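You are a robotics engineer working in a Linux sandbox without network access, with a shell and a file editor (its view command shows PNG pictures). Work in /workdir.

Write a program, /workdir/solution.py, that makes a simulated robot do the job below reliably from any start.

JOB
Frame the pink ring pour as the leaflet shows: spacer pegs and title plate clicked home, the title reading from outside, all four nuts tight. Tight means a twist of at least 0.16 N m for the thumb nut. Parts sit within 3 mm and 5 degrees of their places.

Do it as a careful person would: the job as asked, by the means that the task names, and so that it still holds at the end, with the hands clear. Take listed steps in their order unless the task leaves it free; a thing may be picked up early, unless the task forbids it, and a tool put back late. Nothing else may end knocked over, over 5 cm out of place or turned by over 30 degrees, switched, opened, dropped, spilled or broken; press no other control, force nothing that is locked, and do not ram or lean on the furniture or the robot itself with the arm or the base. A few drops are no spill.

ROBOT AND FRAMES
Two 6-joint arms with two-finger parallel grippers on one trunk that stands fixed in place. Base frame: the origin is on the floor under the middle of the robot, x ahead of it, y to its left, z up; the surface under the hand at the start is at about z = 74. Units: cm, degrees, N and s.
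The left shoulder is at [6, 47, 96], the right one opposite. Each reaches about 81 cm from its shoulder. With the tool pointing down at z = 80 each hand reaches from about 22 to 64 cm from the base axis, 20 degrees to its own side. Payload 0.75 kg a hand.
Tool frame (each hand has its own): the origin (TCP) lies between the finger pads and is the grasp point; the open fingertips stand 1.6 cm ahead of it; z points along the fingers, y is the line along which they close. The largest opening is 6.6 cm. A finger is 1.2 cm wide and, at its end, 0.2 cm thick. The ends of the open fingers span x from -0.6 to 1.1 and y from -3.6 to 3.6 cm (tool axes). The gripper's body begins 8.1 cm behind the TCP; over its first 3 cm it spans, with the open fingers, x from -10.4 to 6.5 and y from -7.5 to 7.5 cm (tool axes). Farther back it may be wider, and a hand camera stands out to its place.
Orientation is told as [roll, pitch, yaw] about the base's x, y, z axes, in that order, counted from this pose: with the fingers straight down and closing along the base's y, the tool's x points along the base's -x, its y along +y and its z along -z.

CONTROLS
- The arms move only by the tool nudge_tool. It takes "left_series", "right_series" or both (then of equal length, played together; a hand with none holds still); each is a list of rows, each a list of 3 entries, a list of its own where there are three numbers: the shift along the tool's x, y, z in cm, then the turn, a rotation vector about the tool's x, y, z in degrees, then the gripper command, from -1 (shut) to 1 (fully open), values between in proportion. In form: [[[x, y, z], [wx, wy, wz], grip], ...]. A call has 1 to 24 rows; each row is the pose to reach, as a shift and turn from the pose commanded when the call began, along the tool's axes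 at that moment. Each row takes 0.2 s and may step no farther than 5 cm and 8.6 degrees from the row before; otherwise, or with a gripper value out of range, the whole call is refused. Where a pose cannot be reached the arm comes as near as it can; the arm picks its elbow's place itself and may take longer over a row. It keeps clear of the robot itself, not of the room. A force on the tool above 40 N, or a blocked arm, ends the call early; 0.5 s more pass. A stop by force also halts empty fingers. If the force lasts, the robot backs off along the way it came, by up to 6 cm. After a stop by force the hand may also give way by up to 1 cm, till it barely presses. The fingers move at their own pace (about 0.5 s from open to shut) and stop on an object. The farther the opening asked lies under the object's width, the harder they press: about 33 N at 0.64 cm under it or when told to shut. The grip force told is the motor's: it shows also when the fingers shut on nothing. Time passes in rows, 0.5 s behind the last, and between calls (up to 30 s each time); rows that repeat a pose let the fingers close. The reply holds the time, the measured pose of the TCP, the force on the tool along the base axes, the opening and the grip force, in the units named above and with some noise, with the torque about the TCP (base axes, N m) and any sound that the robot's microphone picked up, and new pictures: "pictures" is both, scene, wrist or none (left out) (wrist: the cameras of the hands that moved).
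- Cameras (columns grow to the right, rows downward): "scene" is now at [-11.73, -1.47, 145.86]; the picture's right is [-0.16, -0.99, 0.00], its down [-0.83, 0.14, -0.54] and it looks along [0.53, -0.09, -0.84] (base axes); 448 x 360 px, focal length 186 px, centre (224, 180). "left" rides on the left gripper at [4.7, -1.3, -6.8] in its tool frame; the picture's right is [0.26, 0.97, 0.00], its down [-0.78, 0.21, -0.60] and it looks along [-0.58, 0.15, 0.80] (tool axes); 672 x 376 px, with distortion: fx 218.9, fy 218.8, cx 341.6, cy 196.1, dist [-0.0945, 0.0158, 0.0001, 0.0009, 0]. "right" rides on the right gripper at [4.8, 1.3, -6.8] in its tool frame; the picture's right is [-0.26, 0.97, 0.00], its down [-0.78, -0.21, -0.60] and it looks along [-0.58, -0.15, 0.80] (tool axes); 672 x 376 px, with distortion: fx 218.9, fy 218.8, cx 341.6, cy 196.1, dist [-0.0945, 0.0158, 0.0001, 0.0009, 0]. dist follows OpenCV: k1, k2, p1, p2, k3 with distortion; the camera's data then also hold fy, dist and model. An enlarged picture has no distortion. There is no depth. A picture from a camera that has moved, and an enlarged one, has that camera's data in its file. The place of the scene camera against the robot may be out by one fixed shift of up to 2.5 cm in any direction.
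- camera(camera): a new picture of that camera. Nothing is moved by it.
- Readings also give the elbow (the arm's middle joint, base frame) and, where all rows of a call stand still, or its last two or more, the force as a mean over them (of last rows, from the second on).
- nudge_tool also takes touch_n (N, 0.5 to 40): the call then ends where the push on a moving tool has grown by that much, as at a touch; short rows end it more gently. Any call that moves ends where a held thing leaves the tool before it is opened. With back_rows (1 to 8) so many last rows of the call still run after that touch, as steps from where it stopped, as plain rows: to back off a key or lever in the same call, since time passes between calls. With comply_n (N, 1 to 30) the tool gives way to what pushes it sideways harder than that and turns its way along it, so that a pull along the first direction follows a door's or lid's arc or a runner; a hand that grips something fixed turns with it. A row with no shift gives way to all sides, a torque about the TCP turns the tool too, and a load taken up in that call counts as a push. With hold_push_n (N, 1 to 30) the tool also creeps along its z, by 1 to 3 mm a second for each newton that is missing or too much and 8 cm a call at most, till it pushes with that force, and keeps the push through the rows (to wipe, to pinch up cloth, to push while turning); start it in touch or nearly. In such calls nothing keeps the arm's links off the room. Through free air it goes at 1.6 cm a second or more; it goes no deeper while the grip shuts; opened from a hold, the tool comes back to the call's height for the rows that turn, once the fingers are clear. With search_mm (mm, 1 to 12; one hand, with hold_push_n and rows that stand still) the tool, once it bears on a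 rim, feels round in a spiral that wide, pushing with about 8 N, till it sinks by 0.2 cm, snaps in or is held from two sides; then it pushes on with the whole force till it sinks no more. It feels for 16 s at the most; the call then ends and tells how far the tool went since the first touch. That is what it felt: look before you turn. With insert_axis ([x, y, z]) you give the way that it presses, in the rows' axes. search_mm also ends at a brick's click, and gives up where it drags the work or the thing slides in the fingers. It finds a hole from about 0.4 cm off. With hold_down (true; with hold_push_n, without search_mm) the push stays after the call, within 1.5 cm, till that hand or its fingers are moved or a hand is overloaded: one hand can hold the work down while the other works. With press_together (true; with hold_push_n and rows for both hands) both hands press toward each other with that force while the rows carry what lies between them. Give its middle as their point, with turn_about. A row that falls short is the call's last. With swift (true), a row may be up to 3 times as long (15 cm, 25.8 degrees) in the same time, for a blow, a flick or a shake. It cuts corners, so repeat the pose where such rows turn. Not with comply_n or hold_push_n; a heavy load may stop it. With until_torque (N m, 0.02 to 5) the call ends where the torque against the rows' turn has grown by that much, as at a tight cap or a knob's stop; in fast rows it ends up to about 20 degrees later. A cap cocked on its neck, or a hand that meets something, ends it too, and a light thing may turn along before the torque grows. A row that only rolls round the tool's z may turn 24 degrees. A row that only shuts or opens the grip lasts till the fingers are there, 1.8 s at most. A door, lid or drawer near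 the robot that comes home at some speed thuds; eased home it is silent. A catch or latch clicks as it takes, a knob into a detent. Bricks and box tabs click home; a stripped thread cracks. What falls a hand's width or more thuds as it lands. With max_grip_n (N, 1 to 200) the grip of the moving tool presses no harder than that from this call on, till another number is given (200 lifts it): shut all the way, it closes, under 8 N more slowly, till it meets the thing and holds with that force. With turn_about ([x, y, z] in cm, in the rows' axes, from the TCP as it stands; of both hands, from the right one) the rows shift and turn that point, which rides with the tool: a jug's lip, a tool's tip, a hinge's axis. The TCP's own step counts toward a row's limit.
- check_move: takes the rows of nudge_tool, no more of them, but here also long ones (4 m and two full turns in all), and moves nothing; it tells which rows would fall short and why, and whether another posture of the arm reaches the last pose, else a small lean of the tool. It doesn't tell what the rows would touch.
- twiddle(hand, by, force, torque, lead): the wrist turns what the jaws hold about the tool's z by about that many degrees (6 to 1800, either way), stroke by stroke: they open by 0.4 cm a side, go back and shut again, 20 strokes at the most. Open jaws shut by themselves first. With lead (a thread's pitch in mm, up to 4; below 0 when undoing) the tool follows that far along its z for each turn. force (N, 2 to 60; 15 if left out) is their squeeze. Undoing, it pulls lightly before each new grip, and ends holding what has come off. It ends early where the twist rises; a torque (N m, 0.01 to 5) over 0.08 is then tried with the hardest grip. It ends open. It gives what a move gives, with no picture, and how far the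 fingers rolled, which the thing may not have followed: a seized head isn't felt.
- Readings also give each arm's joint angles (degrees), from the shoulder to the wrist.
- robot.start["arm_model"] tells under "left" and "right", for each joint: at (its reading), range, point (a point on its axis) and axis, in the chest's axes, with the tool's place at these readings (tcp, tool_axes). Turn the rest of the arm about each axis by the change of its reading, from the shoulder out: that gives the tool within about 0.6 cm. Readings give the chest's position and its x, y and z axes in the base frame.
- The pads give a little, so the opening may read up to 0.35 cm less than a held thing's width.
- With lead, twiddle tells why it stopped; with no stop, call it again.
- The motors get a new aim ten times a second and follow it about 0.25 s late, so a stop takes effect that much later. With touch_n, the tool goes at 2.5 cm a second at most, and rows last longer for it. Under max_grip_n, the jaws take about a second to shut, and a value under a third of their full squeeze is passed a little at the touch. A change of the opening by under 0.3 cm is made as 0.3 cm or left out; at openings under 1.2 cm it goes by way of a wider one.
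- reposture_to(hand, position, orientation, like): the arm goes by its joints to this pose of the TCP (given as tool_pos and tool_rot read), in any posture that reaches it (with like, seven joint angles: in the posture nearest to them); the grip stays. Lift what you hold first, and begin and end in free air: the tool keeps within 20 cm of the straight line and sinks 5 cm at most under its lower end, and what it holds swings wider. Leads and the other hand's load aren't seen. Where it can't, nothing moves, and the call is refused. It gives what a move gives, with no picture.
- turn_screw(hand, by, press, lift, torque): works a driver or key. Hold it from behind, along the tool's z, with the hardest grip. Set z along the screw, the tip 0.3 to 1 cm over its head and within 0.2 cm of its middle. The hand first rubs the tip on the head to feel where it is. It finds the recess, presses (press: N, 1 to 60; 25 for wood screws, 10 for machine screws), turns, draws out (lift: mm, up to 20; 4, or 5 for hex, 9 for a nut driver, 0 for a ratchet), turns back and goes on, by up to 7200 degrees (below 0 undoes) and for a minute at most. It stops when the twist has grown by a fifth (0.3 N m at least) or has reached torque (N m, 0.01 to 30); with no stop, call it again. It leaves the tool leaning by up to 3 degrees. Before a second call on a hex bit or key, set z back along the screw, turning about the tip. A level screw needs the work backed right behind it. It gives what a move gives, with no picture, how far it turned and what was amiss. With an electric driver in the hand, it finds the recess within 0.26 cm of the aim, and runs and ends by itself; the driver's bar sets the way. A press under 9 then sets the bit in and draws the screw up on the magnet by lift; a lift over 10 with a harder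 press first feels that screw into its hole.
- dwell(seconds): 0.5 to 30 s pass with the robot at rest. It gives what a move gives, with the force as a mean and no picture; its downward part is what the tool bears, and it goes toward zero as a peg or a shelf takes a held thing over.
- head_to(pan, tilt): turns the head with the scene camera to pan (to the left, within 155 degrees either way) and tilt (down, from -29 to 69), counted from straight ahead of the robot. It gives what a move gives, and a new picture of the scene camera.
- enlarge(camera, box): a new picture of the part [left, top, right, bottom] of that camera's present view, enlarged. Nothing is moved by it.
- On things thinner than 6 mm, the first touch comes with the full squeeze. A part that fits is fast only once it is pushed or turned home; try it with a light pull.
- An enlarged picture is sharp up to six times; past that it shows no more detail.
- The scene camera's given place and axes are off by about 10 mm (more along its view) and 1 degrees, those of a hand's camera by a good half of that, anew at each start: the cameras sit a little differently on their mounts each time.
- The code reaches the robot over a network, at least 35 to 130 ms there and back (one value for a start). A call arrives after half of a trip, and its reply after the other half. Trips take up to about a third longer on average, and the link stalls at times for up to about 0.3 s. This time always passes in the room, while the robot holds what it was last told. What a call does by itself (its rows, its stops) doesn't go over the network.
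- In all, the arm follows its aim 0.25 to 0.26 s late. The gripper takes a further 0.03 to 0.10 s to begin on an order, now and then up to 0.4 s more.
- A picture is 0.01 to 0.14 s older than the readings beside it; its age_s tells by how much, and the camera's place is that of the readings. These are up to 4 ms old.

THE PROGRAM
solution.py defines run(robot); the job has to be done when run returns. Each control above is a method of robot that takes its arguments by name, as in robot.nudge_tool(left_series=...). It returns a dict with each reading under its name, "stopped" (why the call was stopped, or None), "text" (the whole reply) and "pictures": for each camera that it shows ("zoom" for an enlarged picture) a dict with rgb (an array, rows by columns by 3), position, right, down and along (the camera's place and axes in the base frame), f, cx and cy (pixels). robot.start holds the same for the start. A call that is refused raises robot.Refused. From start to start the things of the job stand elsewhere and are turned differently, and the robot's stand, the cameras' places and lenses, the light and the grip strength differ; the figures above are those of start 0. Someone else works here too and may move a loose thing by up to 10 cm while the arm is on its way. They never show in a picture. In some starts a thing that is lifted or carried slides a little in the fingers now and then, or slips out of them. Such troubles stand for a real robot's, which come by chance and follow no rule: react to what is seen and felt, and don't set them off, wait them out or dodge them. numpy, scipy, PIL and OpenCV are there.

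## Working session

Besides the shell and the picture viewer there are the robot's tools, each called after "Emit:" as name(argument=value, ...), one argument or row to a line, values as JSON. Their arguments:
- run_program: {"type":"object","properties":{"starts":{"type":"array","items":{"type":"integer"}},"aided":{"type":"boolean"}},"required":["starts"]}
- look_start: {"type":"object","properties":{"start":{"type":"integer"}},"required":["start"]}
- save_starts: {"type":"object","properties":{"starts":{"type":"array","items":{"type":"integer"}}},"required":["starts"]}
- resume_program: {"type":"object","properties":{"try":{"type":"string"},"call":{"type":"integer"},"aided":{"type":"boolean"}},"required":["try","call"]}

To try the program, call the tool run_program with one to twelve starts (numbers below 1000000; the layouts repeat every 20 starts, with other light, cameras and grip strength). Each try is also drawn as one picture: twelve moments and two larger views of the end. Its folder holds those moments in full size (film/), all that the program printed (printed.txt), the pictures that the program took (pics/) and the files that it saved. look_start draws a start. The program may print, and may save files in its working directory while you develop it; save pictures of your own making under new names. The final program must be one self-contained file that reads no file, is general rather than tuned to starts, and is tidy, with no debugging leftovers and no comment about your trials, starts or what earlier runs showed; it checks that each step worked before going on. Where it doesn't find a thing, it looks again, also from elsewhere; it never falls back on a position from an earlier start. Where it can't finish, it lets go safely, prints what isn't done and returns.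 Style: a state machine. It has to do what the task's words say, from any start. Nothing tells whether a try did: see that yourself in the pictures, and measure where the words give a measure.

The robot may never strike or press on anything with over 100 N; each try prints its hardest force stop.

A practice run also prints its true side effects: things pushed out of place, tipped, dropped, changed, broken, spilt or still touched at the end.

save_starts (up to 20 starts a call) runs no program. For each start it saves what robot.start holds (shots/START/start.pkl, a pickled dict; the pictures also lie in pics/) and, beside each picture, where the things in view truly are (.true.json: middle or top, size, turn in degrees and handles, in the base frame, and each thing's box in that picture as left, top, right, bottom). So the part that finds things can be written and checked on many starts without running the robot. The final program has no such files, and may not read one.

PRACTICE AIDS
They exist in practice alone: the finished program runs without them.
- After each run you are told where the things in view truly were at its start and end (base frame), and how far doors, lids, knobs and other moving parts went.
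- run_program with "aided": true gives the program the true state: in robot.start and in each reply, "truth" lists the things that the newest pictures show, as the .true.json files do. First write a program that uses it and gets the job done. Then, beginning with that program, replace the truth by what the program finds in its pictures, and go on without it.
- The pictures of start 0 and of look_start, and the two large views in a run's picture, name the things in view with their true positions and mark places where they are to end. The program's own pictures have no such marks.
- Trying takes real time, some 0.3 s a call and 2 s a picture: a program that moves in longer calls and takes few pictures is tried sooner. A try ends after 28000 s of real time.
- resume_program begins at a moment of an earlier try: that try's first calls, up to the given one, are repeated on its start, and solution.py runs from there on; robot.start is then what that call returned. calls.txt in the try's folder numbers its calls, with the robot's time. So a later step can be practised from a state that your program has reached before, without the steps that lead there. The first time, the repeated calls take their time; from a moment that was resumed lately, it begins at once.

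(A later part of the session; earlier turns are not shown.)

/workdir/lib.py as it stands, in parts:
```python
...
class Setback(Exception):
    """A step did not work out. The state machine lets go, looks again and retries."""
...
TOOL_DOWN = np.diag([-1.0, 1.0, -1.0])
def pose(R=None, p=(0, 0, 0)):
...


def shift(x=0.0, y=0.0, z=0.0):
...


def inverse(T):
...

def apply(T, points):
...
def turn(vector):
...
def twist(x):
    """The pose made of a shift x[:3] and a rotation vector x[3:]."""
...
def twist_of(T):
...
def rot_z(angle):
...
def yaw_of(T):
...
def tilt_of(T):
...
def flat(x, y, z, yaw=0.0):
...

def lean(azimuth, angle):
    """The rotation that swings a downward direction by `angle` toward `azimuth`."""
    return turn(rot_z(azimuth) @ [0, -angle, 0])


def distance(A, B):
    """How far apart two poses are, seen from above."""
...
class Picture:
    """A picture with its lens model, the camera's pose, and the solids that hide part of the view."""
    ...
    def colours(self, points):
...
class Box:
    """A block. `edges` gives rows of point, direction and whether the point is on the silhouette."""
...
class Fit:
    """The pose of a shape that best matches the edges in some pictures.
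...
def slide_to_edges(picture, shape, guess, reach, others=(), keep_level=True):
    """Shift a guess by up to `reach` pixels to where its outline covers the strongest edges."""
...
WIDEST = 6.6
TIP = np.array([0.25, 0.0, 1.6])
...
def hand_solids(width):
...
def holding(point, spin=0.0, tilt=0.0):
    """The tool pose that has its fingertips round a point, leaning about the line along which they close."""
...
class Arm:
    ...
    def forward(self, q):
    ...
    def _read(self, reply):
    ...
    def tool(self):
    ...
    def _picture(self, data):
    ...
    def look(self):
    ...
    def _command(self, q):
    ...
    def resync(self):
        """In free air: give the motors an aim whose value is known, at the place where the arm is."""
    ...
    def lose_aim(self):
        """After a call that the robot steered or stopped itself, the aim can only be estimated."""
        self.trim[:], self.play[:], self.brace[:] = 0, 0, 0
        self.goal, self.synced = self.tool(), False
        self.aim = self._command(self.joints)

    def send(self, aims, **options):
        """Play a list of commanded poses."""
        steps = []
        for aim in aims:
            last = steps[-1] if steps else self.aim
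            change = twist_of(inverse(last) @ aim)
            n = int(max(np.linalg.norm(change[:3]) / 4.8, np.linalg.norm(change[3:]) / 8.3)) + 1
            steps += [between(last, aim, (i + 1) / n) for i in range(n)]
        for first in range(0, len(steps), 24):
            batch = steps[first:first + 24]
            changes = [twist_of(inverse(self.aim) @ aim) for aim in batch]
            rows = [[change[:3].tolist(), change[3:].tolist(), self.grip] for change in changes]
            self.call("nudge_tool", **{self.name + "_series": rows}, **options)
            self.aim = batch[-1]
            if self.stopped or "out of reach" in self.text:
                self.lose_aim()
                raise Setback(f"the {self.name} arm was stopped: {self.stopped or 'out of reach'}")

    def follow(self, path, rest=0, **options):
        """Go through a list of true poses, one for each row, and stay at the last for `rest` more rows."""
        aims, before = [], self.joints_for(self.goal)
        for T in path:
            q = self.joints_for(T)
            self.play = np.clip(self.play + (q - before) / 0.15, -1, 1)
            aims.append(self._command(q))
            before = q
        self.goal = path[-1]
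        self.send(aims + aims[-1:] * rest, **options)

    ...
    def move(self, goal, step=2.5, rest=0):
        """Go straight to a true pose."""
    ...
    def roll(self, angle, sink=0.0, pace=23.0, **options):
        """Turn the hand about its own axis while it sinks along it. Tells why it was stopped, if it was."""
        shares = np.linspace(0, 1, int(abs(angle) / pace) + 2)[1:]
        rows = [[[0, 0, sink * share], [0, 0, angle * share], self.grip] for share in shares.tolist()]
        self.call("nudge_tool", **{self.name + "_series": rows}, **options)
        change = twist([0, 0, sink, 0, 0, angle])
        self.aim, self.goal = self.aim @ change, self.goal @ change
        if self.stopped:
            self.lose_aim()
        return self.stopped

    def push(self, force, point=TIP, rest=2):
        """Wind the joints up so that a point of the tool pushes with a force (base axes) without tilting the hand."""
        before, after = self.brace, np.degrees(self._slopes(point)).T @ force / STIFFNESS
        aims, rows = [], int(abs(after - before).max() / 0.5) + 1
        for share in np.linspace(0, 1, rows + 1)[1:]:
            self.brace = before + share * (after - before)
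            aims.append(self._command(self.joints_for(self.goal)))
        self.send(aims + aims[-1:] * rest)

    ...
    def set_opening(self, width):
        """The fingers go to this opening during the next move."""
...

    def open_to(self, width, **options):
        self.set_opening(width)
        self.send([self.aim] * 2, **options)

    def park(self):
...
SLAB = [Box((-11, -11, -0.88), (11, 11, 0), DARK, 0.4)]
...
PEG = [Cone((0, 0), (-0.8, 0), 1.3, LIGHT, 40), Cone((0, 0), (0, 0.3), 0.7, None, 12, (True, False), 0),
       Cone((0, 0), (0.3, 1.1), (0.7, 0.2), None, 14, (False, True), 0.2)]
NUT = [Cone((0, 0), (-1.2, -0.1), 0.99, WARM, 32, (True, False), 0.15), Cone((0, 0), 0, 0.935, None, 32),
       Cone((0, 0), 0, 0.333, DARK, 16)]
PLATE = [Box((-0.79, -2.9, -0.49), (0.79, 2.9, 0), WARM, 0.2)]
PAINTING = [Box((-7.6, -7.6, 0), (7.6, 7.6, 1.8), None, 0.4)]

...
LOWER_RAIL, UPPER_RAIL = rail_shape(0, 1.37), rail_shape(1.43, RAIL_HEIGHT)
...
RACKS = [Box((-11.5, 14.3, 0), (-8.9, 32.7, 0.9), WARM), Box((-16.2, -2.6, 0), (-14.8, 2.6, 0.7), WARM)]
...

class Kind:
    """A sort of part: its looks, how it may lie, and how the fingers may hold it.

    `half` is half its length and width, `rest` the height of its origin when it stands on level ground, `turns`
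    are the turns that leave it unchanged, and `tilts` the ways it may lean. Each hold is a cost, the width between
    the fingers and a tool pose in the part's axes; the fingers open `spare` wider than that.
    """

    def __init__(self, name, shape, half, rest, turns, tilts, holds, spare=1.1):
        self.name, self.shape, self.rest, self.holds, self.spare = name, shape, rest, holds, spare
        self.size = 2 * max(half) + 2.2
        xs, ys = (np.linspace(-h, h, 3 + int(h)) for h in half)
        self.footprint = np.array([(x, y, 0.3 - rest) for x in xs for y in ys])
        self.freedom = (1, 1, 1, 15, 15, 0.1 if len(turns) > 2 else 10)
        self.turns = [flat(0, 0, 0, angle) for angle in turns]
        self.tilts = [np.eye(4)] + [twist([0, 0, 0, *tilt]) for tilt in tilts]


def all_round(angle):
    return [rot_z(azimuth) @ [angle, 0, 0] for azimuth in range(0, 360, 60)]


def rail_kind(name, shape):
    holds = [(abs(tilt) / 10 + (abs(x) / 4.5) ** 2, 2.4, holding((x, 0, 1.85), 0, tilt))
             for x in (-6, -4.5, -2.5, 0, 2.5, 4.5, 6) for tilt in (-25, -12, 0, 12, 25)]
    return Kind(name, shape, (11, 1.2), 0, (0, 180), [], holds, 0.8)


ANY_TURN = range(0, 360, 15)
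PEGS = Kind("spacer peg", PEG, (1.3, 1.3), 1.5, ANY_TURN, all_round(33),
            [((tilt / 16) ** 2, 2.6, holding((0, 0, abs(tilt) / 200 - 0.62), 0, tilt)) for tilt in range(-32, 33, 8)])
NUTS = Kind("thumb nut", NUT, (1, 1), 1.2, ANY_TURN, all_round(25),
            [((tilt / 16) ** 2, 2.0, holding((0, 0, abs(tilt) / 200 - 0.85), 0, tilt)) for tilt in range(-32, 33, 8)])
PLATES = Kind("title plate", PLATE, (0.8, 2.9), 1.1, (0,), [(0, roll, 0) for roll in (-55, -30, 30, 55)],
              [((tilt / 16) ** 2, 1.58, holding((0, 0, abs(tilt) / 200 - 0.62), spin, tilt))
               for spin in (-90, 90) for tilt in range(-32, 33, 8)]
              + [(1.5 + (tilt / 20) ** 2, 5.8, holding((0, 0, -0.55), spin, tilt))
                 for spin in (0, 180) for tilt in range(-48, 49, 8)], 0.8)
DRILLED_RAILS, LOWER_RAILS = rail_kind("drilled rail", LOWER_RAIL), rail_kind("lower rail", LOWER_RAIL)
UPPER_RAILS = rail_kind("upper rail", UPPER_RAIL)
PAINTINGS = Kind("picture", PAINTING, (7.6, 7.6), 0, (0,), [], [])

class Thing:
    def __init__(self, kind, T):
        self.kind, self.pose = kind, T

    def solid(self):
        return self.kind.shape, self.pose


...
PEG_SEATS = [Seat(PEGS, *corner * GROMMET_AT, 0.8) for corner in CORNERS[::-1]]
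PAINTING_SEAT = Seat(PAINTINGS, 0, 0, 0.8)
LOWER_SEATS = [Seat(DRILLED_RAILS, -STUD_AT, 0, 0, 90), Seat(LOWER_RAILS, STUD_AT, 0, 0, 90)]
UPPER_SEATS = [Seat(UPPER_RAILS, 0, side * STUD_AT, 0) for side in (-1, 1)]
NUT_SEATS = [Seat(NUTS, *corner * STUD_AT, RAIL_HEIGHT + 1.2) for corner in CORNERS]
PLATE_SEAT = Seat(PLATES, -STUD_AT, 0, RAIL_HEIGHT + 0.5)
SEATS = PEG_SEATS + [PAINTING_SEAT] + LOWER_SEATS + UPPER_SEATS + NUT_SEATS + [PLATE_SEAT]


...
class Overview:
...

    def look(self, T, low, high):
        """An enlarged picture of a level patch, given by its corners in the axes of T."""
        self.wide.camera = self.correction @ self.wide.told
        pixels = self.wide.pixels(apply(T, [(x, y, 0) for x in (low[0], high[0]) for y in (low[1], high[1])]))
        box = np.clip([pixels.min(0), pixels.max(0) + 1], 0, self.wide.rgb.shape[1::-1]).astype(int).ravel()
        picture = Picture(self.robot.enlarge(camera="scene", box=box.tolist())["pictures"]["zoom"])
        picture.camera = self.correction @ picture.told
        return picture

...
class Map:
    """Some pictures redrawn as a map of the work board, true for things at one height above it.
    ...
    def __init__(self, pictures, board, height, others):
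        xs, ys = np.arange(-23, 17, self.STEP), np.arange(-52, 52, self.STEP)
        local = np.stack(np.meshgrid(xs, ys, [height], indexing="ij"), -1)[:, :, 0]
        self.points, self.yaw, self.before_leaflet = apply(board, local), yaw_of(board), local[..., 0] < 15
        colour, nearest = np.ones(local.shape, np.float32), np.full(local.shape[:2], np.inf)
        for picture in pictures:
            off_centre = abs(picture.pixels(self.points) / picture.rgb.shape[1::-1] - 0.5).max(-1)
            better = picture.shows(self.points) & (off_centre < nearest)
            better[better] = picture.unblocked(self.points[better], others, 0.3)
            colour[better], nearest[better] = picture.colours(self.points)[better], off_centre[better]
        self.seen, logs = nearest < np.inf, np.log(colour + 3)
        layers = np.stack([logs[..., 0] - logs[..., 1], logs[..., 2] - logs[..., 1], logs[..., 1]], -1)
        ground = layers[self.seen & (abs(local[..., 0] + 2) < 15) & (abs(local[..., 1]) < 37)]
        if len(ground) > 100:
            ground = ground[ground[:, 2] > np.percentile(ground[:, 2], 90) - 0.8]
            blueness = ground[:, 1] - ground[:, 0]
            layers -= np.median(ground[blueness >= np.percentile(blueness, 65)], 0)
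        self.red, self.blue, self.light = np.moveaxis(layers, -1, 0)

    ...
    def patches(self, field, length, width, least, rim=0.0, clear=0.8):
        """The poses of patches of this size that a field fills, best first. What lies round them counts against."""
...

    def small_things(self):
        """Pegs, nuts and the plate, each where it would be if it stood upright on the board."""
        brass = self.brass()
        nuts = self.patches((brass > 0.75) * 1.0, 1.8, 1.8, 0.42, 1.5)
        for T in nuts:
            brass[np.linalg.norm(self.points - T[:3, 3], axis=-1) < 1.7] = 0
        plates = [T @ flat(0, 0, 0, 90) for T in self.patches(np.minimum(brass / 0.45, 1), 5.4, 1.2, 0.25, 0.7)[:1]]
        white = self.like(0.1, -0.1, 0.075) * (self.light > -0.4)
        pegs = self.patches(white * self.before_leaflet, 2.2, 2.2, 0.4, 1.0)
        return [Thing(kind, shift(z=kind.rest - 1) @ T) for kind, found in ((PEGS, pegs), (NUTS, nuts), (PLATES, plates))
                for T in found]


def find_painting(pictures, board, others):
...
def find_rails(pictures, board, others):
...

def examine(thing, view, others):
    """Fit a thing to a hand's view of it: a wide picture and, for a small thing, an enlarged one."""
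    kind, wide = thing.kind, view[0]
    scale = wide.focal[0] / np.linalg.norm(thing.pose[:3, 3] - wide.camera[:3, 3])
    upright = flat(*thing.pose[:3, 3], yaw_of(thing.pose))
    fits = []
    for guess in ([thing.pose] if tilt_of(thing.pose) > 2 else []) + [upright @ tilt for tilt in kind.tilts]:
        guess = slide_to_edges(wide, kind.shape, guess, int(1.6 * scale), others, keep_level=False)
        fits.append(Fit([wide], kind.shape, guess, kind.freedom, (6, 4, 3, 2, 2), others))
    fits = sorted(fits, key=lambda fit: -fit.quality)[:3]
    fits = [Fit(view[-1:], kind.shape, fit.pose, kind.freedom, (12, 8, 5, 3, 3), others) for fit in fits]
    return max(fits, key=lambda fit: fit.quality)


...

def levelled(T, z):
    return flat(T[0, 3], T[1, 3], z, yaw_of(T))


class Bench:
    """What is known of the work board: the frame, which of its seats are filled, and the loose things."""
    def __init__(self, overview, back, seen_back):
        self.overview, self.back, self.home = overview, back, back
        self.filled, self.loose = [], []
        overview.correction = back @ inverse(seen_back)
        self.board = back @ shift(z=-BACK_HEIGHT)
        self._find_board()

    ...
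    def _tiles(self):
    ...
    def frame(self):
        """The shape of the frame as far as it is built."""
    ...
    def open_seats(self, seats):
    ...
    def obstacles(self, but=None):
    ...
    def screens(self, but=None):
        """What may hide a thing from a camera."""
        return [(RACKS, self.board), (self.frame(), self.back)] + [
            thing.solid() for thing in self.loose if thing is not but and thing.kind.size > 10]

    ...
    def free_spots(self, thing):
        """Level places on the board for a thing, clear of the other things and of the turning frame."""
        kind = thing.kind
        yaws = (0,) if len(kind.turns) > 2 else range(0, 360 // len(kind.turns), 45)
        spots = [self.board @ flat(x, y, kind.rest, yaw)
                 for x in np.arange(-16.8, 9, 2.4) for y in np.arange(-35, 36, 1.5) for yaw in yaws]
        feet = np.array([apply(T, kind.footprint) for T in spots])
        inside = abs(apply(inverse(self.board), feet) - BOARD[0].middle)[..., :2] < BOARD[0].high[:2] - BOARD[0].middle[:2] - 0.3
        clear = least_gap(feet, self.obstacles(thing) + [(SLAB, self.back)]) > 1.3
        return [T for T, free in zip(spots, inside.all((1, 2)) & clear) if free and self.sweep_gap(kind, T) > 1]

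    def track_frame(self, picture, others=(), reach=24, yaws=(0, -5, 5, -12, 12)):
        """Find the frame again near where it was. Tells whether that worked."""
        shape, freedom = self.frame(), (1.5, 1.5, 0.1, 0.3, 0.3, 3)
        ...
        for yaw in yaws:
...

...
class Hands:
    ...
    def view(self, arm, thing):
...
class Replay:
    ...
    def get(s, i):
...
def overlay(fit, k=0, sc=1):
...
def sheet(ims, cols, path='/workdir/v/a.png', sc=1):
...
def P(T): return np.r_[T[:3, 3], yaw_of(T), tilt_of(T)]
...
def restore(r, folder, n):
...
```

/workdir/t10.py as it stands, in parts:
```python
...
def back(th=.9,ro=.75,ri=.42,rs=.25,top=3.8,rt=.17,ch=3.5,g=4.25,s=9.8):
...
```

```bash
cd /workdir; grep -h -o "heard: [^|]*" runs/*/out.txt | sort | uniq -c; grep -E "hover|in |push" runs/023_start8/out.txt runs/023_start2/out.txt | cut -c1-150 | head -60; cat > an9.py <<'E'
from lib import *
r=Replay('runs/030_start8'); ims=[]
L=[(i,n,name,k) for i,(n,name,k,e) in enumerate(r.log)]
def state(a,i): a._read([x for x in r.log[:i+1] if 'right_width' in x[3]][-1][3])
for ck,folder,seat in ((326,'028_start8',LOWER_SEATS[1]),(351,'030_start8',None),(374,'030_start8',None)):
    job=restore(r,folder,ck); a=job.right; b=job.bench
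    cams=[x for x in L if x[1]>ck and x[2]=='camera' and x[3]['camera']=='right']; z=[x for x in L if x[1]>ck and x[2]=='enlarge' and x[3]['camera']=='scene'][0]
    cams=[c for c in cams if c[1]<z[1]][-2:]
    if ck==374: b.back=flat(44.02,-.08,75.65,-179.79)
    kind=LOWER_RAILS if ck==326 else UPPER_RAILS
    state(a,cams[0][0]); p0=a._picture(r.get(cams[0][0])['pictures']['right'])
    th=min([t for t in b.loose if t.kind is kind],key=lambda t:distance(t.pose,p0.tool))
    old=examine(th,[p0],()); g=slide_to_edges(p0,kind.shape,th.pose,20); new=Fit([p0],kind.shape,g,(1,1,.03,.2,.2,5),(6,4,3,2,2)); print('pick',P(old.pose),old.quality,P(new.pose),new.quality)
    k=[x for x in r.log if x[0]>cams[0][1] and x[3].get('right_gripper_force',0)>20][0]; a._read(k[3]); held=inverse(a.tool())@new.pose; print('held',twist_of(held))
    state(a,cams[1][0]); w=a._picture(r.get(cams[1][0])['pictures']['right']); b.track_frame(w,[(kind.shape,w.tool@held)])
    state(a,z[0]); o=Picture(r.get(z[0])['pictures']['zoom']); o.camera=job.overview.correction@o.told; o.blockers=[(hand_solids(a.width),a.tool())]
    f=Fit([o],b.frame(),b.back,(1,1,.02,.1,.1,2),others=[(kind.shape,a.tool()@held)]); o.camera=b.seen_back@inverse(f.pose)@o.camera
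    M=w.tool@inverse(a.tool()); o.camera=M@o.camera; o.blockers=[(hand_solids(a.width),w.tool)]
    for views,fr in (([w],(.33,.33,.33,5,5,3)),([w],(.05,.05,.05,.2,1,1)),([w,o],(.3,.05,.1,.2,1,1)),([w,o],(.3,.3,.3,2,2,2))):
        f=Fit(views,kind.shape,w.tool@held,fr,(10,6,4,3,3)); print('   ',len(views),twist_of(inverse(w.tool@held)@f.pose),round(f.quality,2))
        if fr[2]==.1: ims+=[overlay(f,0),overlay(f,1)]
sheet(ims,2)
E
python3 an9.py
```

```text
      9 heard: snap
runs/023_start8/out.txt: hover [ 0.04  0.01  0.85 -0.1  -0.49  0.19]
runs/023_start8/out.txt: in [ 0.1   0.13  0.66  0.18 -0.78  0.21] [-3.5  2.8  5.1]
runs/023_start8/out.txt: push 5 [ 0.1   0.15  0.65  0.05 -0.91  0.13] [-0.6 -0.3 10.7] []
runs/023_start8/out.txt: push 10 [ 0.1   0.15  0.65 -0.16 -0.69  0.31] [-3.7  4.7 16.3] []
runs/023_start8/out.txt: push 14 [ 0.08  0.14  0.63 -0.09 -0.77  0.22] [-0.8  0.6 19.9] []
runs/023_start8/out.txt: push 18 [ 0.01  0.04  0.04 -0.29 -0.41  0.07] [ 5.2 -6.1 19.8] ['snap']
runs/023_start8/out.txt: hover [-0.02  0.02  0.83 -0.13 -0.05  0.25]
runs/023_start8/out.txt: in [-0.05  0.01  0.64 -0.23 -0.02  0.26] [-4.2  3.   4.8]
runs/023_start8/out.txt: push 5 [-0.03 -0.01  0.46 -0.23 -0.02  0.17] [-3.6  3.1 11.1] []
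runs/023_start8/out.txt: push 10 [-0.02 -0.    0.35 -0.26 -0.12  0.19] [-0.1  0.6 11.9] []
runs/023_start8/out.txt: push 14 [-0.04  0.02  0.08 -0.36 -0.1   0.11] [ 7.5 -5.8 17.6] ['snap']
runs/023_start8/out.txt: hover [ 0.    0.    1.21  0.16  0.04 -0.15]
runs/023_start8/out.txt: in [-0.04  0.05  0.64  0.07 -0.14 -0.11] [-1.1  0.8  4.2]
runs/023_start8/out.txt: push 5 [-0.05  0.05  0.41  0.2   0.25 -0.12] [-1.4  1.1  7.6] []
runs/023_start8/out.txt: push 10 [-0.03  0.07  0.22  0.1   0.07 -0.1 ] [-1.1  1.5 14.3] []
runs/023_start8/out.txt: push 14 [-0.06  0.08 -0.09  0.02  0.12 -0.09] [ 4.9 -5.8 14.5] ['snap']
runs/023_start8/out.txt: hover [ 0.03  0.01  1.24 -0.16 -0.09 -0.38]
runs/023_start8/out.txt: in [-0.06  0.04  0.81 -0.44  0.34 -0.38] [-1.9  2.9  4.8]
runs/023_start8/out.txt: push 5 [-0.05  0.05  0.57 -0.44  0.34 -0.47] [1.1 0.2 7.7] []
runs/023_start8/out.txt: push 10 [-0.02  0.03  0.41 -0.38  0.27 -0.58] [-0.5  2.7 11.3] []
runs/023_start8/out.txt: push 14 [-0.02  0.04  0.06 -0.38  0.27 -0.56] [ 0.8  0.1 15.4] ['snap']
runs/023_start2/out.txt: hover [ 0.2  -0.03  1.52 -0.09 -0.21  0.13]
runs/023_start2/out.txt: in [ 0.18 -0.06  0.74 -0.03 -0.13  0.06] [-1.4  0.3  1.6]
runs/023_start2/out.txt: push 5 [ 0.21 -0.05  0.68  0.06 -0.18  0.06] [-1.   1.1  7.5] []
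runs/023_start2/out.txt: push 10 [ 0.07 -0.01  0.42  0.18  0.2   0.02] [-2.9 -0.2 10.6] []
runs/023_start2/out.txt: push 14 [0.08 0.   0.31 0.13 0.12 0.11] [ 3.5  3.5 14.3] []
runs/023_start2/out.txt: push 18 [ 0.04  0.   -0.02  0.02  0.31  0.13] [-0.5 -0.3 15.6] ['snap']
runs/023_start2/out.txt: hover [-0.03 -0.02  1.2  -0.59 -0.02  0.6 ]
runs/023_start2/out.txt: in [ 0.01 -0.01  0.8  -0.55 -0.11  0.58] [-7.9  8.   5.4]
runs/023_start2/out.txt: push 5 [-0.01 -0.02  0.55 -0.6  -0.02  0.58] [-1.6  2.   9.4] []
runs/023_start2/out.txt: push 10 [-0.01  0.01  0.34 -0.73  0.25  0.6 ] [-5.6  5.2 13.6] []
runs/023_start2/out.txt: push 14 [-0.06  0.01  0.01 -0.6  -0.01  0.47] [ 0.1 -0.3 13.8] ['snap']
runs/023_start2/out.txt: hover [ 0.03 -0.08  1.38 -0.13  0.02  0.19]
runs/023_start2/out.txt: in [ 0.02 -0.13  0.69 -0.62 -0.08  0.15] [-0.6  1.6  1.4]
runs/023_start2/out.txt: push 5 [-0.01 -0.03  0.55 -0.45  0.06  0.24] [-4.   6.4  8.2] []
runs/023_start2/out.txt: push 10 [ 0.01 -0.04  0.35 -0.14  0.03  0.26] [-2.8  4.2 12.1] []
runs/023_start2/out.txt: push 14 [ 0.    0.03 -0.02 -0.14  0.03  0.25] [ 5.  -7.1 14.3] ['snap']
runs/023_start2/out.txt: hover [ 0.02  0.02  1.11 -0.17  0.17 -0.2 ]
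runs/023_start2/out.txt: in [-0.02  0.    0.7  -0.03  0.08 -0.11] [-5.1  7.8  4.6]
runs/023_start2/out.txt: push 5 [-0.02  0.01  0.56 -0.06  0.2  -0.35] [-3.1  3.6  8.7] []
runs/023_start2/out.txt: push 10 [-0.01 -0.02  0.36 -0.14 -0.09 -0.2 ] [-4.4  4.5 14.5] []
runs/023_start2/out.txt: push 14 [-0.   -0.03  0.14 -0.13 -0.08 -0.01] [-0.8 -0.8 17.1] ['snap']
pick [ 48.72 -12.56  74.3    0.2    4.41] 0.8524590163934426 [ 48.72 -12.33  74.47   0.     0.18] 0.7947019867549668
held [  -2.28    0.18    3.25    0.54 -178.8     6.55]
    1 [-0.05 -0.22  0.07 -4.8   0.02  0.36] 0.98
    1 [-0.06 -0.03  0.08 -0.01  1.25 -0.4 ] 0.67
    2 [-0.06 -0.02  0.11 -0.15 -0.11  1.2 ] 0.54
    2 [-0.04 -0.2   0.11 -4.75 -0.27  0.75] 0.91
pick [ 48.7  -18.1   74.27   0.18   2.84] 0.9465648854961832 [ 48.71 -17.94  74.46   0.06   0.05] 0.8375
held [  -2.37    0.13    3.27    0.49 -179.48    4.02]
    1 [-0.07 -0.08 -0.06 -0.37 -0.14  0.62] 0.91
    1 [-0.06 -0.04 -0.   -0.1  -0.6   0.86] 0.92
    2 [-0.12 -0.06 -0.01 -0.25 -0.45  0.74] 0.85
    2 [-0.12 -0.08 -0.01 -0.75 -0.36  0.67] 0.86
pick [ 48.62 -29.44  74.24   0.21   5.45] 0.9565217391304348 [ 48.63 -29.16  74.45   0.02   0.4 ] 0.7888198757763976
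held [  -2.24    0.29    3.11    0.55 -179.11    8.17]
    1 [-0.06 -0.28  0.02 -4.76 -0.23  0.96] 0.98
    1 [-0.07 -0.06  0.07  0.02  0.89  0.31] 0.71
    2 [-0.05 -0.03  0.13 -0.07  0.38  0.61] 0.67
    2 [-0.1  -0.35 -0.08 -4.97  1.34  0.24] 0.87
```

View /workdir/v/a.png

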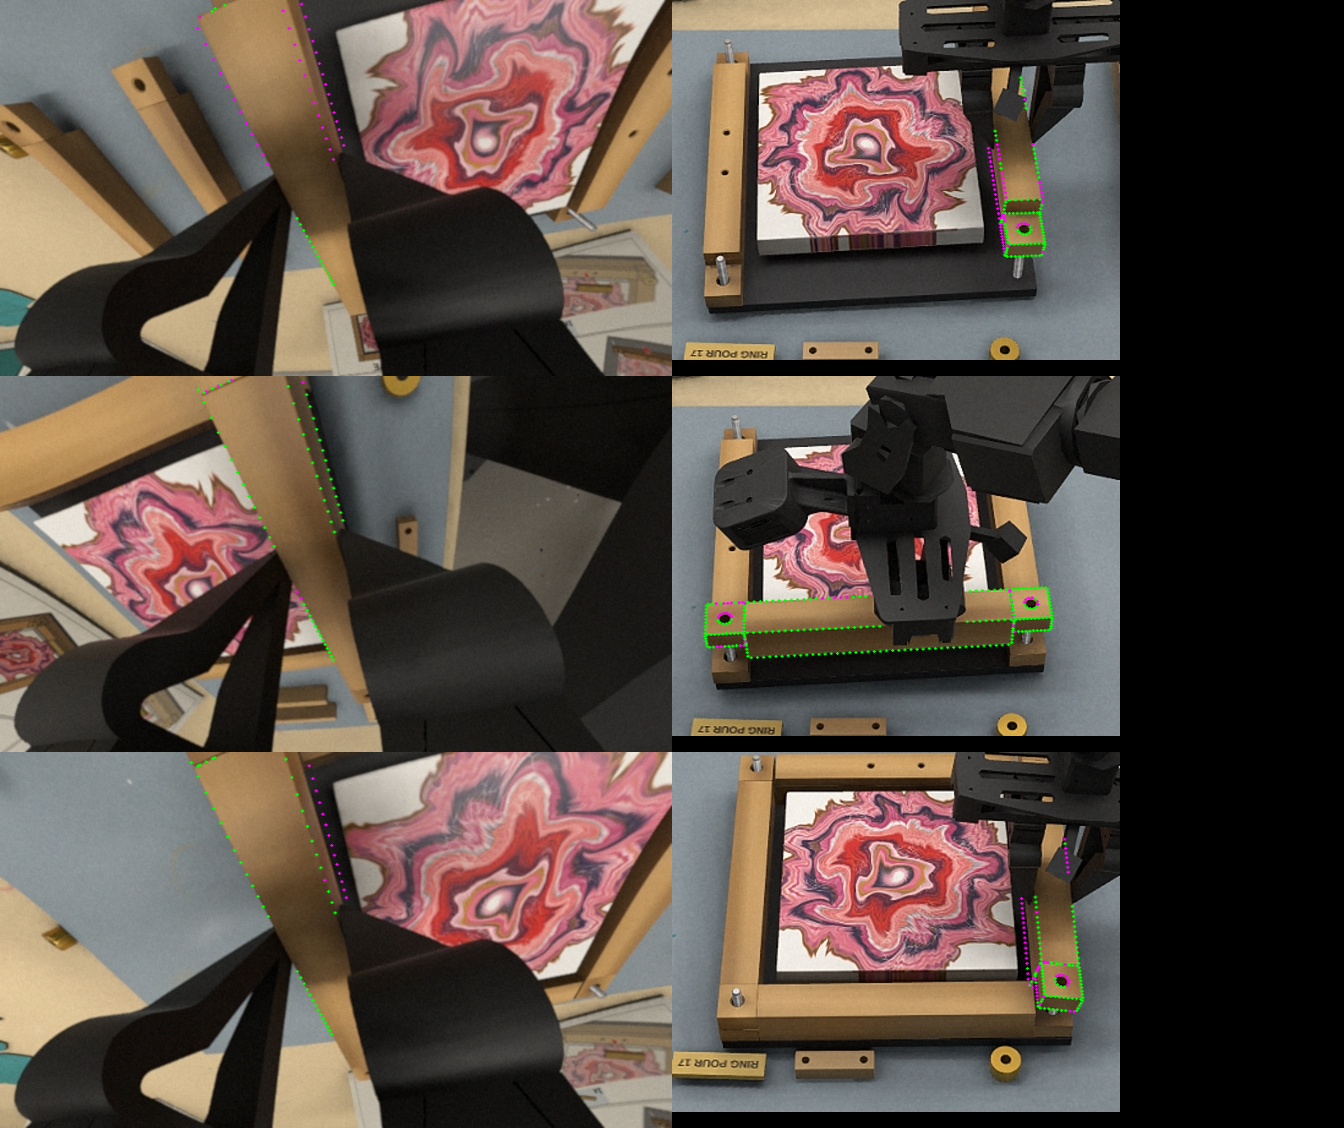

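```bash
cd /workdir; python3 -c "
from lib import *
r=Replay('runs/024_start8'); j=restore(r,'024_start8',193); print(j.flip); print(inverse(j.held)); print(apply(inverse(j.held),TIP))
"; cp -r src src_v1
python3 - <<'E'
import re
def sub(path,old,new,count=1):
    s=open(path).read(); assert old in s,(path,old[:60]); open(path,'w').write(s.replace(old,new,count))

# ---- arm
sub('src/c_arm.py','''        """After a call that the robot steered or stopped itself, the aim can only be estimated."""
        self.trim[:], self.play[:], self.brace[:] = 0, 0, 0
        self.goal, self.synced = self.tool(), False
        self.aim = self._command(self.joints)
''','''        """After a stop the robot aims at about the pose that it reads."""
        self.trim[:], self.play[:], self.brace[:] = 0, 0, 0
        self.goal, self.aim, self.synced = self.tool(), self.forward(self.joints), False
''')
sub('src/c_arm.py','''    def send(self, aims, **options):
        """Play a list of commanded poses."""
''','''    def _check(self):
        if self.stopped or "out of reach" in self.text:
            self.lose_aim()
            raise Setback(f"the {self.name} arm was stopped: {self.stopped or 'out of reach'}")

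    def send(self, aims):
        """Play a list of commanded poses."""
''')
sub('src/c_arm.py','''rows}, **options)
            self.aim = batch[-1]
            if self.stopped or "out of reach" in self.text:
                self.lose_aim()
                raise Setback(f"the {self.name} arm was stopped: {self.stopped or 'out of reach'}")
''','''rows})
            self.aim = batch[-1]
            self._check()
''')
sub('src/c_arm.py','def follow(self, path, rest=0, **options):','def follow(self, path, rest=0):')
sub('src/c_arm.py','self.send(aims + aims[-1:] * rest, **options)','self.send(aims + aims[-1:] * rest)')
sub('src/c_arm.py','''Tells why it was stopped, if it was."""''','''Tells whether the torque ended the turn."""''')
sub('src/c_arm.py','''        if self.stopped:
            self.lose_aim()
        return self.stopped
''','''        if "torque" in (self.stopped or ""):
            self.lose_aim()
            return True
        self._check()
        return False
''')
sub('src/c_arm.py','''    def open_to(self, width, **options):
        self.set_opening(width)
        self.send([self.aim] * 2, **options)
''','''    def open_to(self, width):
        self.set_opening(width)
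        self.send([self.aim] * 2)

    def withdraw(self, way=5.5):
        """Draw the fingers straight back, into free air."""
        self.move(self.goal @ shift(z=-way), 1.2, rest=3)
        if not self.synced:
            self.resync()
''')

# ---- shapes
s=open('src/d_shapes.py').read()
a=s.index('class Kind:'); b=s.index('class Thing:')
s=s[:a]+'''class Kind:
    """A sort of part: its looks, how it may lie, and how the fingers may hold it.

    `half` is half its length and width, `rest` the height of its origin when it stands on level ground, `turns`
    are the turns that leave it unchanged, and `tilts` the ways it may lean. Each hold is a cost, the width between
    the fingers and a tool pose in the part's axes; the fingers open `spare` wider than that. `mounting` are the
    holds by which it can be put on the frame. `lying` and `held` are the freedoms of its fits.
    """

    def __init__(self, name, shape, half, rest, turns, tilts, holds, spare, lying, held, mounting=None):
        self.name, self.shape, self.rest, self.spare = name, shape, rest, spare
        self.holds, self.mounting, self.lying, self.held = holds, mounting or holds, lying, held
        self.size, self.small = 2 * max(half) + 2.2, max(half) < 4
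        xs, ys = (np.linspace(-h, h, 3 + int(h)) for h in half)
        self.footprint = np.array([(x, y, 0.3 - rest) for x in xs for y in ys])
        self.turns = [flat(0, 0, 0, angle) for angle in turns]
        self.tilts = [np.eye(4)] + [twist([0, 0, 0, *tilt]) for tilt in tilts]


def round_kind(name, shape, radius, rest, tilt, depth, mounting=None):
    tilts = [rot_z(azimuth) @ [tilt, 0, 0] for azimuth in range(0, 360, 60)]
    holds = [((angle / 16) ** 2, 2 * radius, holding((0, 0, abs(angle) / 200 - depth), 0, angle))
             for angle in range(-32, 33, 8)]
    return Kind(name, shape, (radius, radius), rest, range(0, 360, 15), tilts, holds, 1.1,
                (1, 1, 1, 15, 15, 0.1), (0.3, 0.3, 0.3, 5, 5, 0.1), mounting)


def rail_kind(name, shape):
    holds = [(abs(tilt) / 10 + (abs(x) / 4.5) ** 2, 2.4, holding((x, 0, 1.75), 0, tilt))
             for x in (-6, -4.5, -2.5, 0, 2.5, 4.5, 6) for tilt in (-25, -12, 0, 12, 25)]
    return Kind(name, shape, (11, 1.2), 0, (0, 180), [], holds, 0.8,
                (1, 1, 0.03, 0.2, 0.2, 5), (0.3, 0.1, 0.15, 0.4, 1, 1))


def plate_hold(spin, tilt):
    """The fingertips stay above the plate's underside, so that they can push it home."""
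    return holding((0, 0, 0.5 * np.sin(np.radians(abs(tilt))) - 0.47), spin, tilt)


NUT_GRIP = pose(TOOL_DOWN, (0, 0, 0.75))
PEGS = round_kind("spacer peg", PEG, 1.3, 1.5, 33, 0.62)
NUTS = round_kind("thumb nut", NUT, 1.0, 1.2, 25, 0.85, [(0, 2.0, NUT_GRIP)])
PLATES = Kind("title plate", PLATE, (0.8, 2.9), 1.1, (0,), [(0, roll, 0) for roll in (-55, -30, 30, 55)],
              [((tilt / 16) ** 2, 1.58, plate_hold(spin, tilt)) for spin in (-90, 90) for tilt in range(-32, 33, 8)]
              + [(1.5 + (tilt / 20) ** 2, 5.8, plate_hold(spin, tilt)) for spin in (0, 180) for tilt in range(-48, 49, 8)],
              0.8, (1, 1, 1, 15, 15, 10), (0.3, 0.3, 0.3, 5, 5, 3))
DRILLED_RAILS, LOWER_RAILS = rail_kind("drilled rail", LOWER_RAIL), rail_kind("lower rail", LOWER_RAIL)
UPPER_RAILS = rail_kind("upper rail", UPPER_RAIL)
PAINTINGS = Kind("picture", PAINTING, (7.6, 7.6), 0, (0,), [], [], WIDEST, (1, 1, 0.3, 2, 2, 3), (1, 1, 0.5, 4, 2, 3))


'''+s[b:]
s=s.replace('''SEATS = PEG_SEATS + [PAINTING_SEAT] + LOWER_SEATS + UPPER_SEATS + NUT_SEATS + [PLATE_SEAT]
''','''STEPS = [PEG_SEATS, [PAINTING_SEAT], LOWER_SEATS, UPPER_SEATS, NUT_SEATS, [PLATE_SEAT]]  # in the leaflet's order
SEATS = [seat for step in STEPS for seat in step]
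''')
s=s.replace('''PAINTING = [Box(''','''TITLE = np.array([[mark == "#" for mark in row] for row in (
    "########...##..###...##...#######.......#######....######...###....##..########.......###....######.",
    "##.....##..##..####..##..##.....#.......##....##.###....###.###....##..##....##......#.##........##.",
    "########...##..#..##.##..##...####......########.##......##.###....##..########........##.......##..",
    "##...###...##..#...####..##.....##......##.......###....###.###....##..##..###.........##......##...",
    "##.....##..##..#....###...########......##.........#######...#######...##....##......######...##....")], np.float32)
PAINTING = [Box(''',1)
open('src/d_shapes.py','w').write(s)

# ---- finding
s=open('src/f_finding.py').read()
a=s.index('def examine(')
s=s[:a]+'''def legibility(picture, T):
    """How much the plate's face looks like its title, read the right way round."""
    face = np.stack(np.meshgrid(np.arange(0.45, -0.5, -0.05), np.arange(2.7, -2.75, -0.05), [0], indexing="ij"), -1)
    ink = -picture.colours(apply(T, face[:, :, 0])).mean(-1)
    return cv2.matchTemplate(ink, np.repeat(TITLE, 2, 0), cv2.TM_CCOEFF_NORMED).max()


def examine(thing, view, others, freedom=None):
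    """Fit a thing to a hand's view of it: a wide picture and, for a small thing, an enlarged one."""
    kind, wide, freedom = thing.kind, view[0], freedom or thing.kind.lying
    scale = wide.focal[0] / np.linalg.norm(thing.pose[:3, 3] - wide.camera[:3, 3])
    upright = levelled(thing.pose, thing.pose[2, 3])
    fits = []
    for guess in ([thing.pose] if tilt_of(thing.pose) > 2 else []) + [upright @ tilt for tilt in kind.tilts]:
        guess = slide_to_edges(wide, kind.shape, guess, int(1.6 * scale), others, keep_level=not kind.small)
        fits.append(Fit([wide], kind.shape, guess, freedom, (6, 4, 3, 2, 2), others))
    fits = sorted(fits, key=lambda fit: -fit.quality)[:3]
    fits = [Fit(view[-1:] if kind.small else view, kind.shape, fit.pose, freedom, (12, 8, 5, 3, 3), others) for fit in fits]
    if kind is PLATES:
        for fit in fits:
            fit.pose = max(fit.pose, fit.pose @ flat(0, 0, 0, 180), key=lambda T: legibility(view[-1], T))
            fit.quality = min(fit.quality + 0.1, legibility(view[-1], fit.pose) + 0.1)
    return max(fits, key=lambda fit: fit.quality)


'''
s=s.replace('xs, ys = np.arange(-23, 17, self.STEP)','xs, ys = np.arange(-20.6, 17, self.STEP)')
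s=s.replace('''    def small_things(self):
        """Pegs, nuts and the plate, each where it would be if it stood upright on the board."""''','''    def small_things(self, back):
        """Pegs, nuts and the plate, each where it would be if it stood upright on the board."""''')
s=s.replace('''        pegs = self.patches(white * self.before_leaflet,''','''        white[abs(apply(inverse(back), self.points)[..., :2]).max(-1) < 7] *= 0.72  # the grommets are white too
        pegs = self.patches(white * self.before_leaflet,''')
open('src/f_finding.py','w').write(s)
sub('src/g_bench.py','''def levelled(T, z):
    return flat(T[0, 3], T[1, 3], z, yaw_of(T))


''','')
sub('src/a_geometry.py','''def lean(azimuth''','''def levelled(T, z):
    return flat(T[0, 3], T[1, 3], z, yaw_of(T))


def lean(azimuth''')

# ---- bench
s=open('src/g_bench.py').read()
a=s.index('    def track_frame(')
s=s[:a]+'''    def track_frame(self, picture, others=()):
        """Find the frame again: first where it was, then farther and farther off."""
        shape, freedom = self.frame(), (1.5, 1.5, 0.1, 0.3, 0.3, 3)
        best = Fit([picture], shape, self.back, freedom, others=others)
        tries = [(0.75, 24, yaw) for yaw in (0, -5, 5, -12, 12)] + [(0.55, 130, yaw) for yaw in range(-36, 37, 6)]
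        for enough, reach, yaw in tries:
            if best.quality < enough:
                guess = slide_to_edges(picture, shape, self.back @ flat(0, 0, 0, yaw), reach, others)
                best = max(best, Fit([picture], shape, guess, freedom, others=others), key=lambda fit: fit.quality)
        if best.quality < 0.55:
            raise Setback("the frame is not to be seen")
        self.back, self.seen_back = levelled(best.pose, self.home[2, 3]), best.pose
        return best

    def overhead(self, arm, others):
        """The head's pictures of the frame (one or none), tied to where a hand has just seen the frame."""
        picture = self.overview.look(self.back, (-15, -15), (15, 15), 5)
        picture.blockers = [(hand_solids(arm.width), arm.tool())]
        fit = Fit([picture], self.frame(), self.back, (1, 1, 0.02, 0.1, 0.1, 2), others=others)
        picture.camera = self.seen_back @ inverse(fit.pose) @ picture.camera
        return [picture] if fit.quality > 0.5 else []

    def things(self, kind):
        return [thing for thing in self.loose if thing.kind is kind]

    def spot_things(self, pictures):
        """The loose things in some pictures, as far as seats are open for them."""
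        built, found = [(self.frame()[len(SLAB):], self.back)], []
        if self.open_seats([PAINTING_SEAT]):
            found += find_painting(pictures, self.board, built)
        if self.open_seats(LOWER_SEATS + UPPER_SEATS):
            found += find_rails(pictures, self.board, [(RACKS, self.board), (self.frame(), self.back)]
                                + [thing.solid() for thing in found])
        hiding = built + [thing.solid() for thing in found]
        found += Map(pictures, self.board, 1.0, hiding).small_things(self.back)
        return [thing for thing in found if any(seat.kind is thing.kind for seat in self.open_seats(SEATS))]

    def survey(self):
        """Find the frame and list the loose things, with the head's camera."""
        pictures = self._tiles()
        self.track_frame(pictures[1])
        self.loose = self.spot_things(pictures)
'''
s=s.replace('thing.kind.size > 10]','not thing.kind.small]')
s=s.replace('''self.obstacles(thing) + [(SLAB, self.back)])''','''self.obstacles(thing) + [(SLAB, self.back), (SLAB, self.home)])''')
s=s.replace('''        self.overview, self.back, self.home = overview, back, back
''','''        self.overview = overview
        self.home = self.back = self.seen_back = back
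''')
open('src/g_bench.py','w').write(s)
sub('src/e_survey.py','''    def look(self, T, low, high):
        """An enlarged picture of a level patch, given by its corners in the axes of T."""
        self.wide.camera = self.correction @ self.wide.told
        pixels = self.wide.pixels(apply(T, [(x, y, 0) for x in (low[0], high[0]) for y in (low[1], high[1])]))
''','''    def look(self, T, low, high):
        """An enlarged picture of a level patch, given by its corners in the axes of T."""
        self.wide.camera = self.correction @ self.wide.told
        pixels = self.wide.pixels(apply(T, [(x, y, 0) for x in (low[0], high[0]) for y in (low[1], high[1])]))
''')
sub('src/g_bench.py','self.overview.look(self.back, (-15, -15), (15, 15), 5)','self.overview.look(shift(*self.back[:3, 3]), (-15, -15), (19, 15))')
E
```

```text
1
[[ 1.   -0.01  0.04 -0.31]
 [ 0.04 -0.02 -1.    6.43]
 [ 0.01  1.   -0.02  0.92]
 [ 0.    0.    0.    1.  ]]
[0.01 4.84 0.9 ]
```

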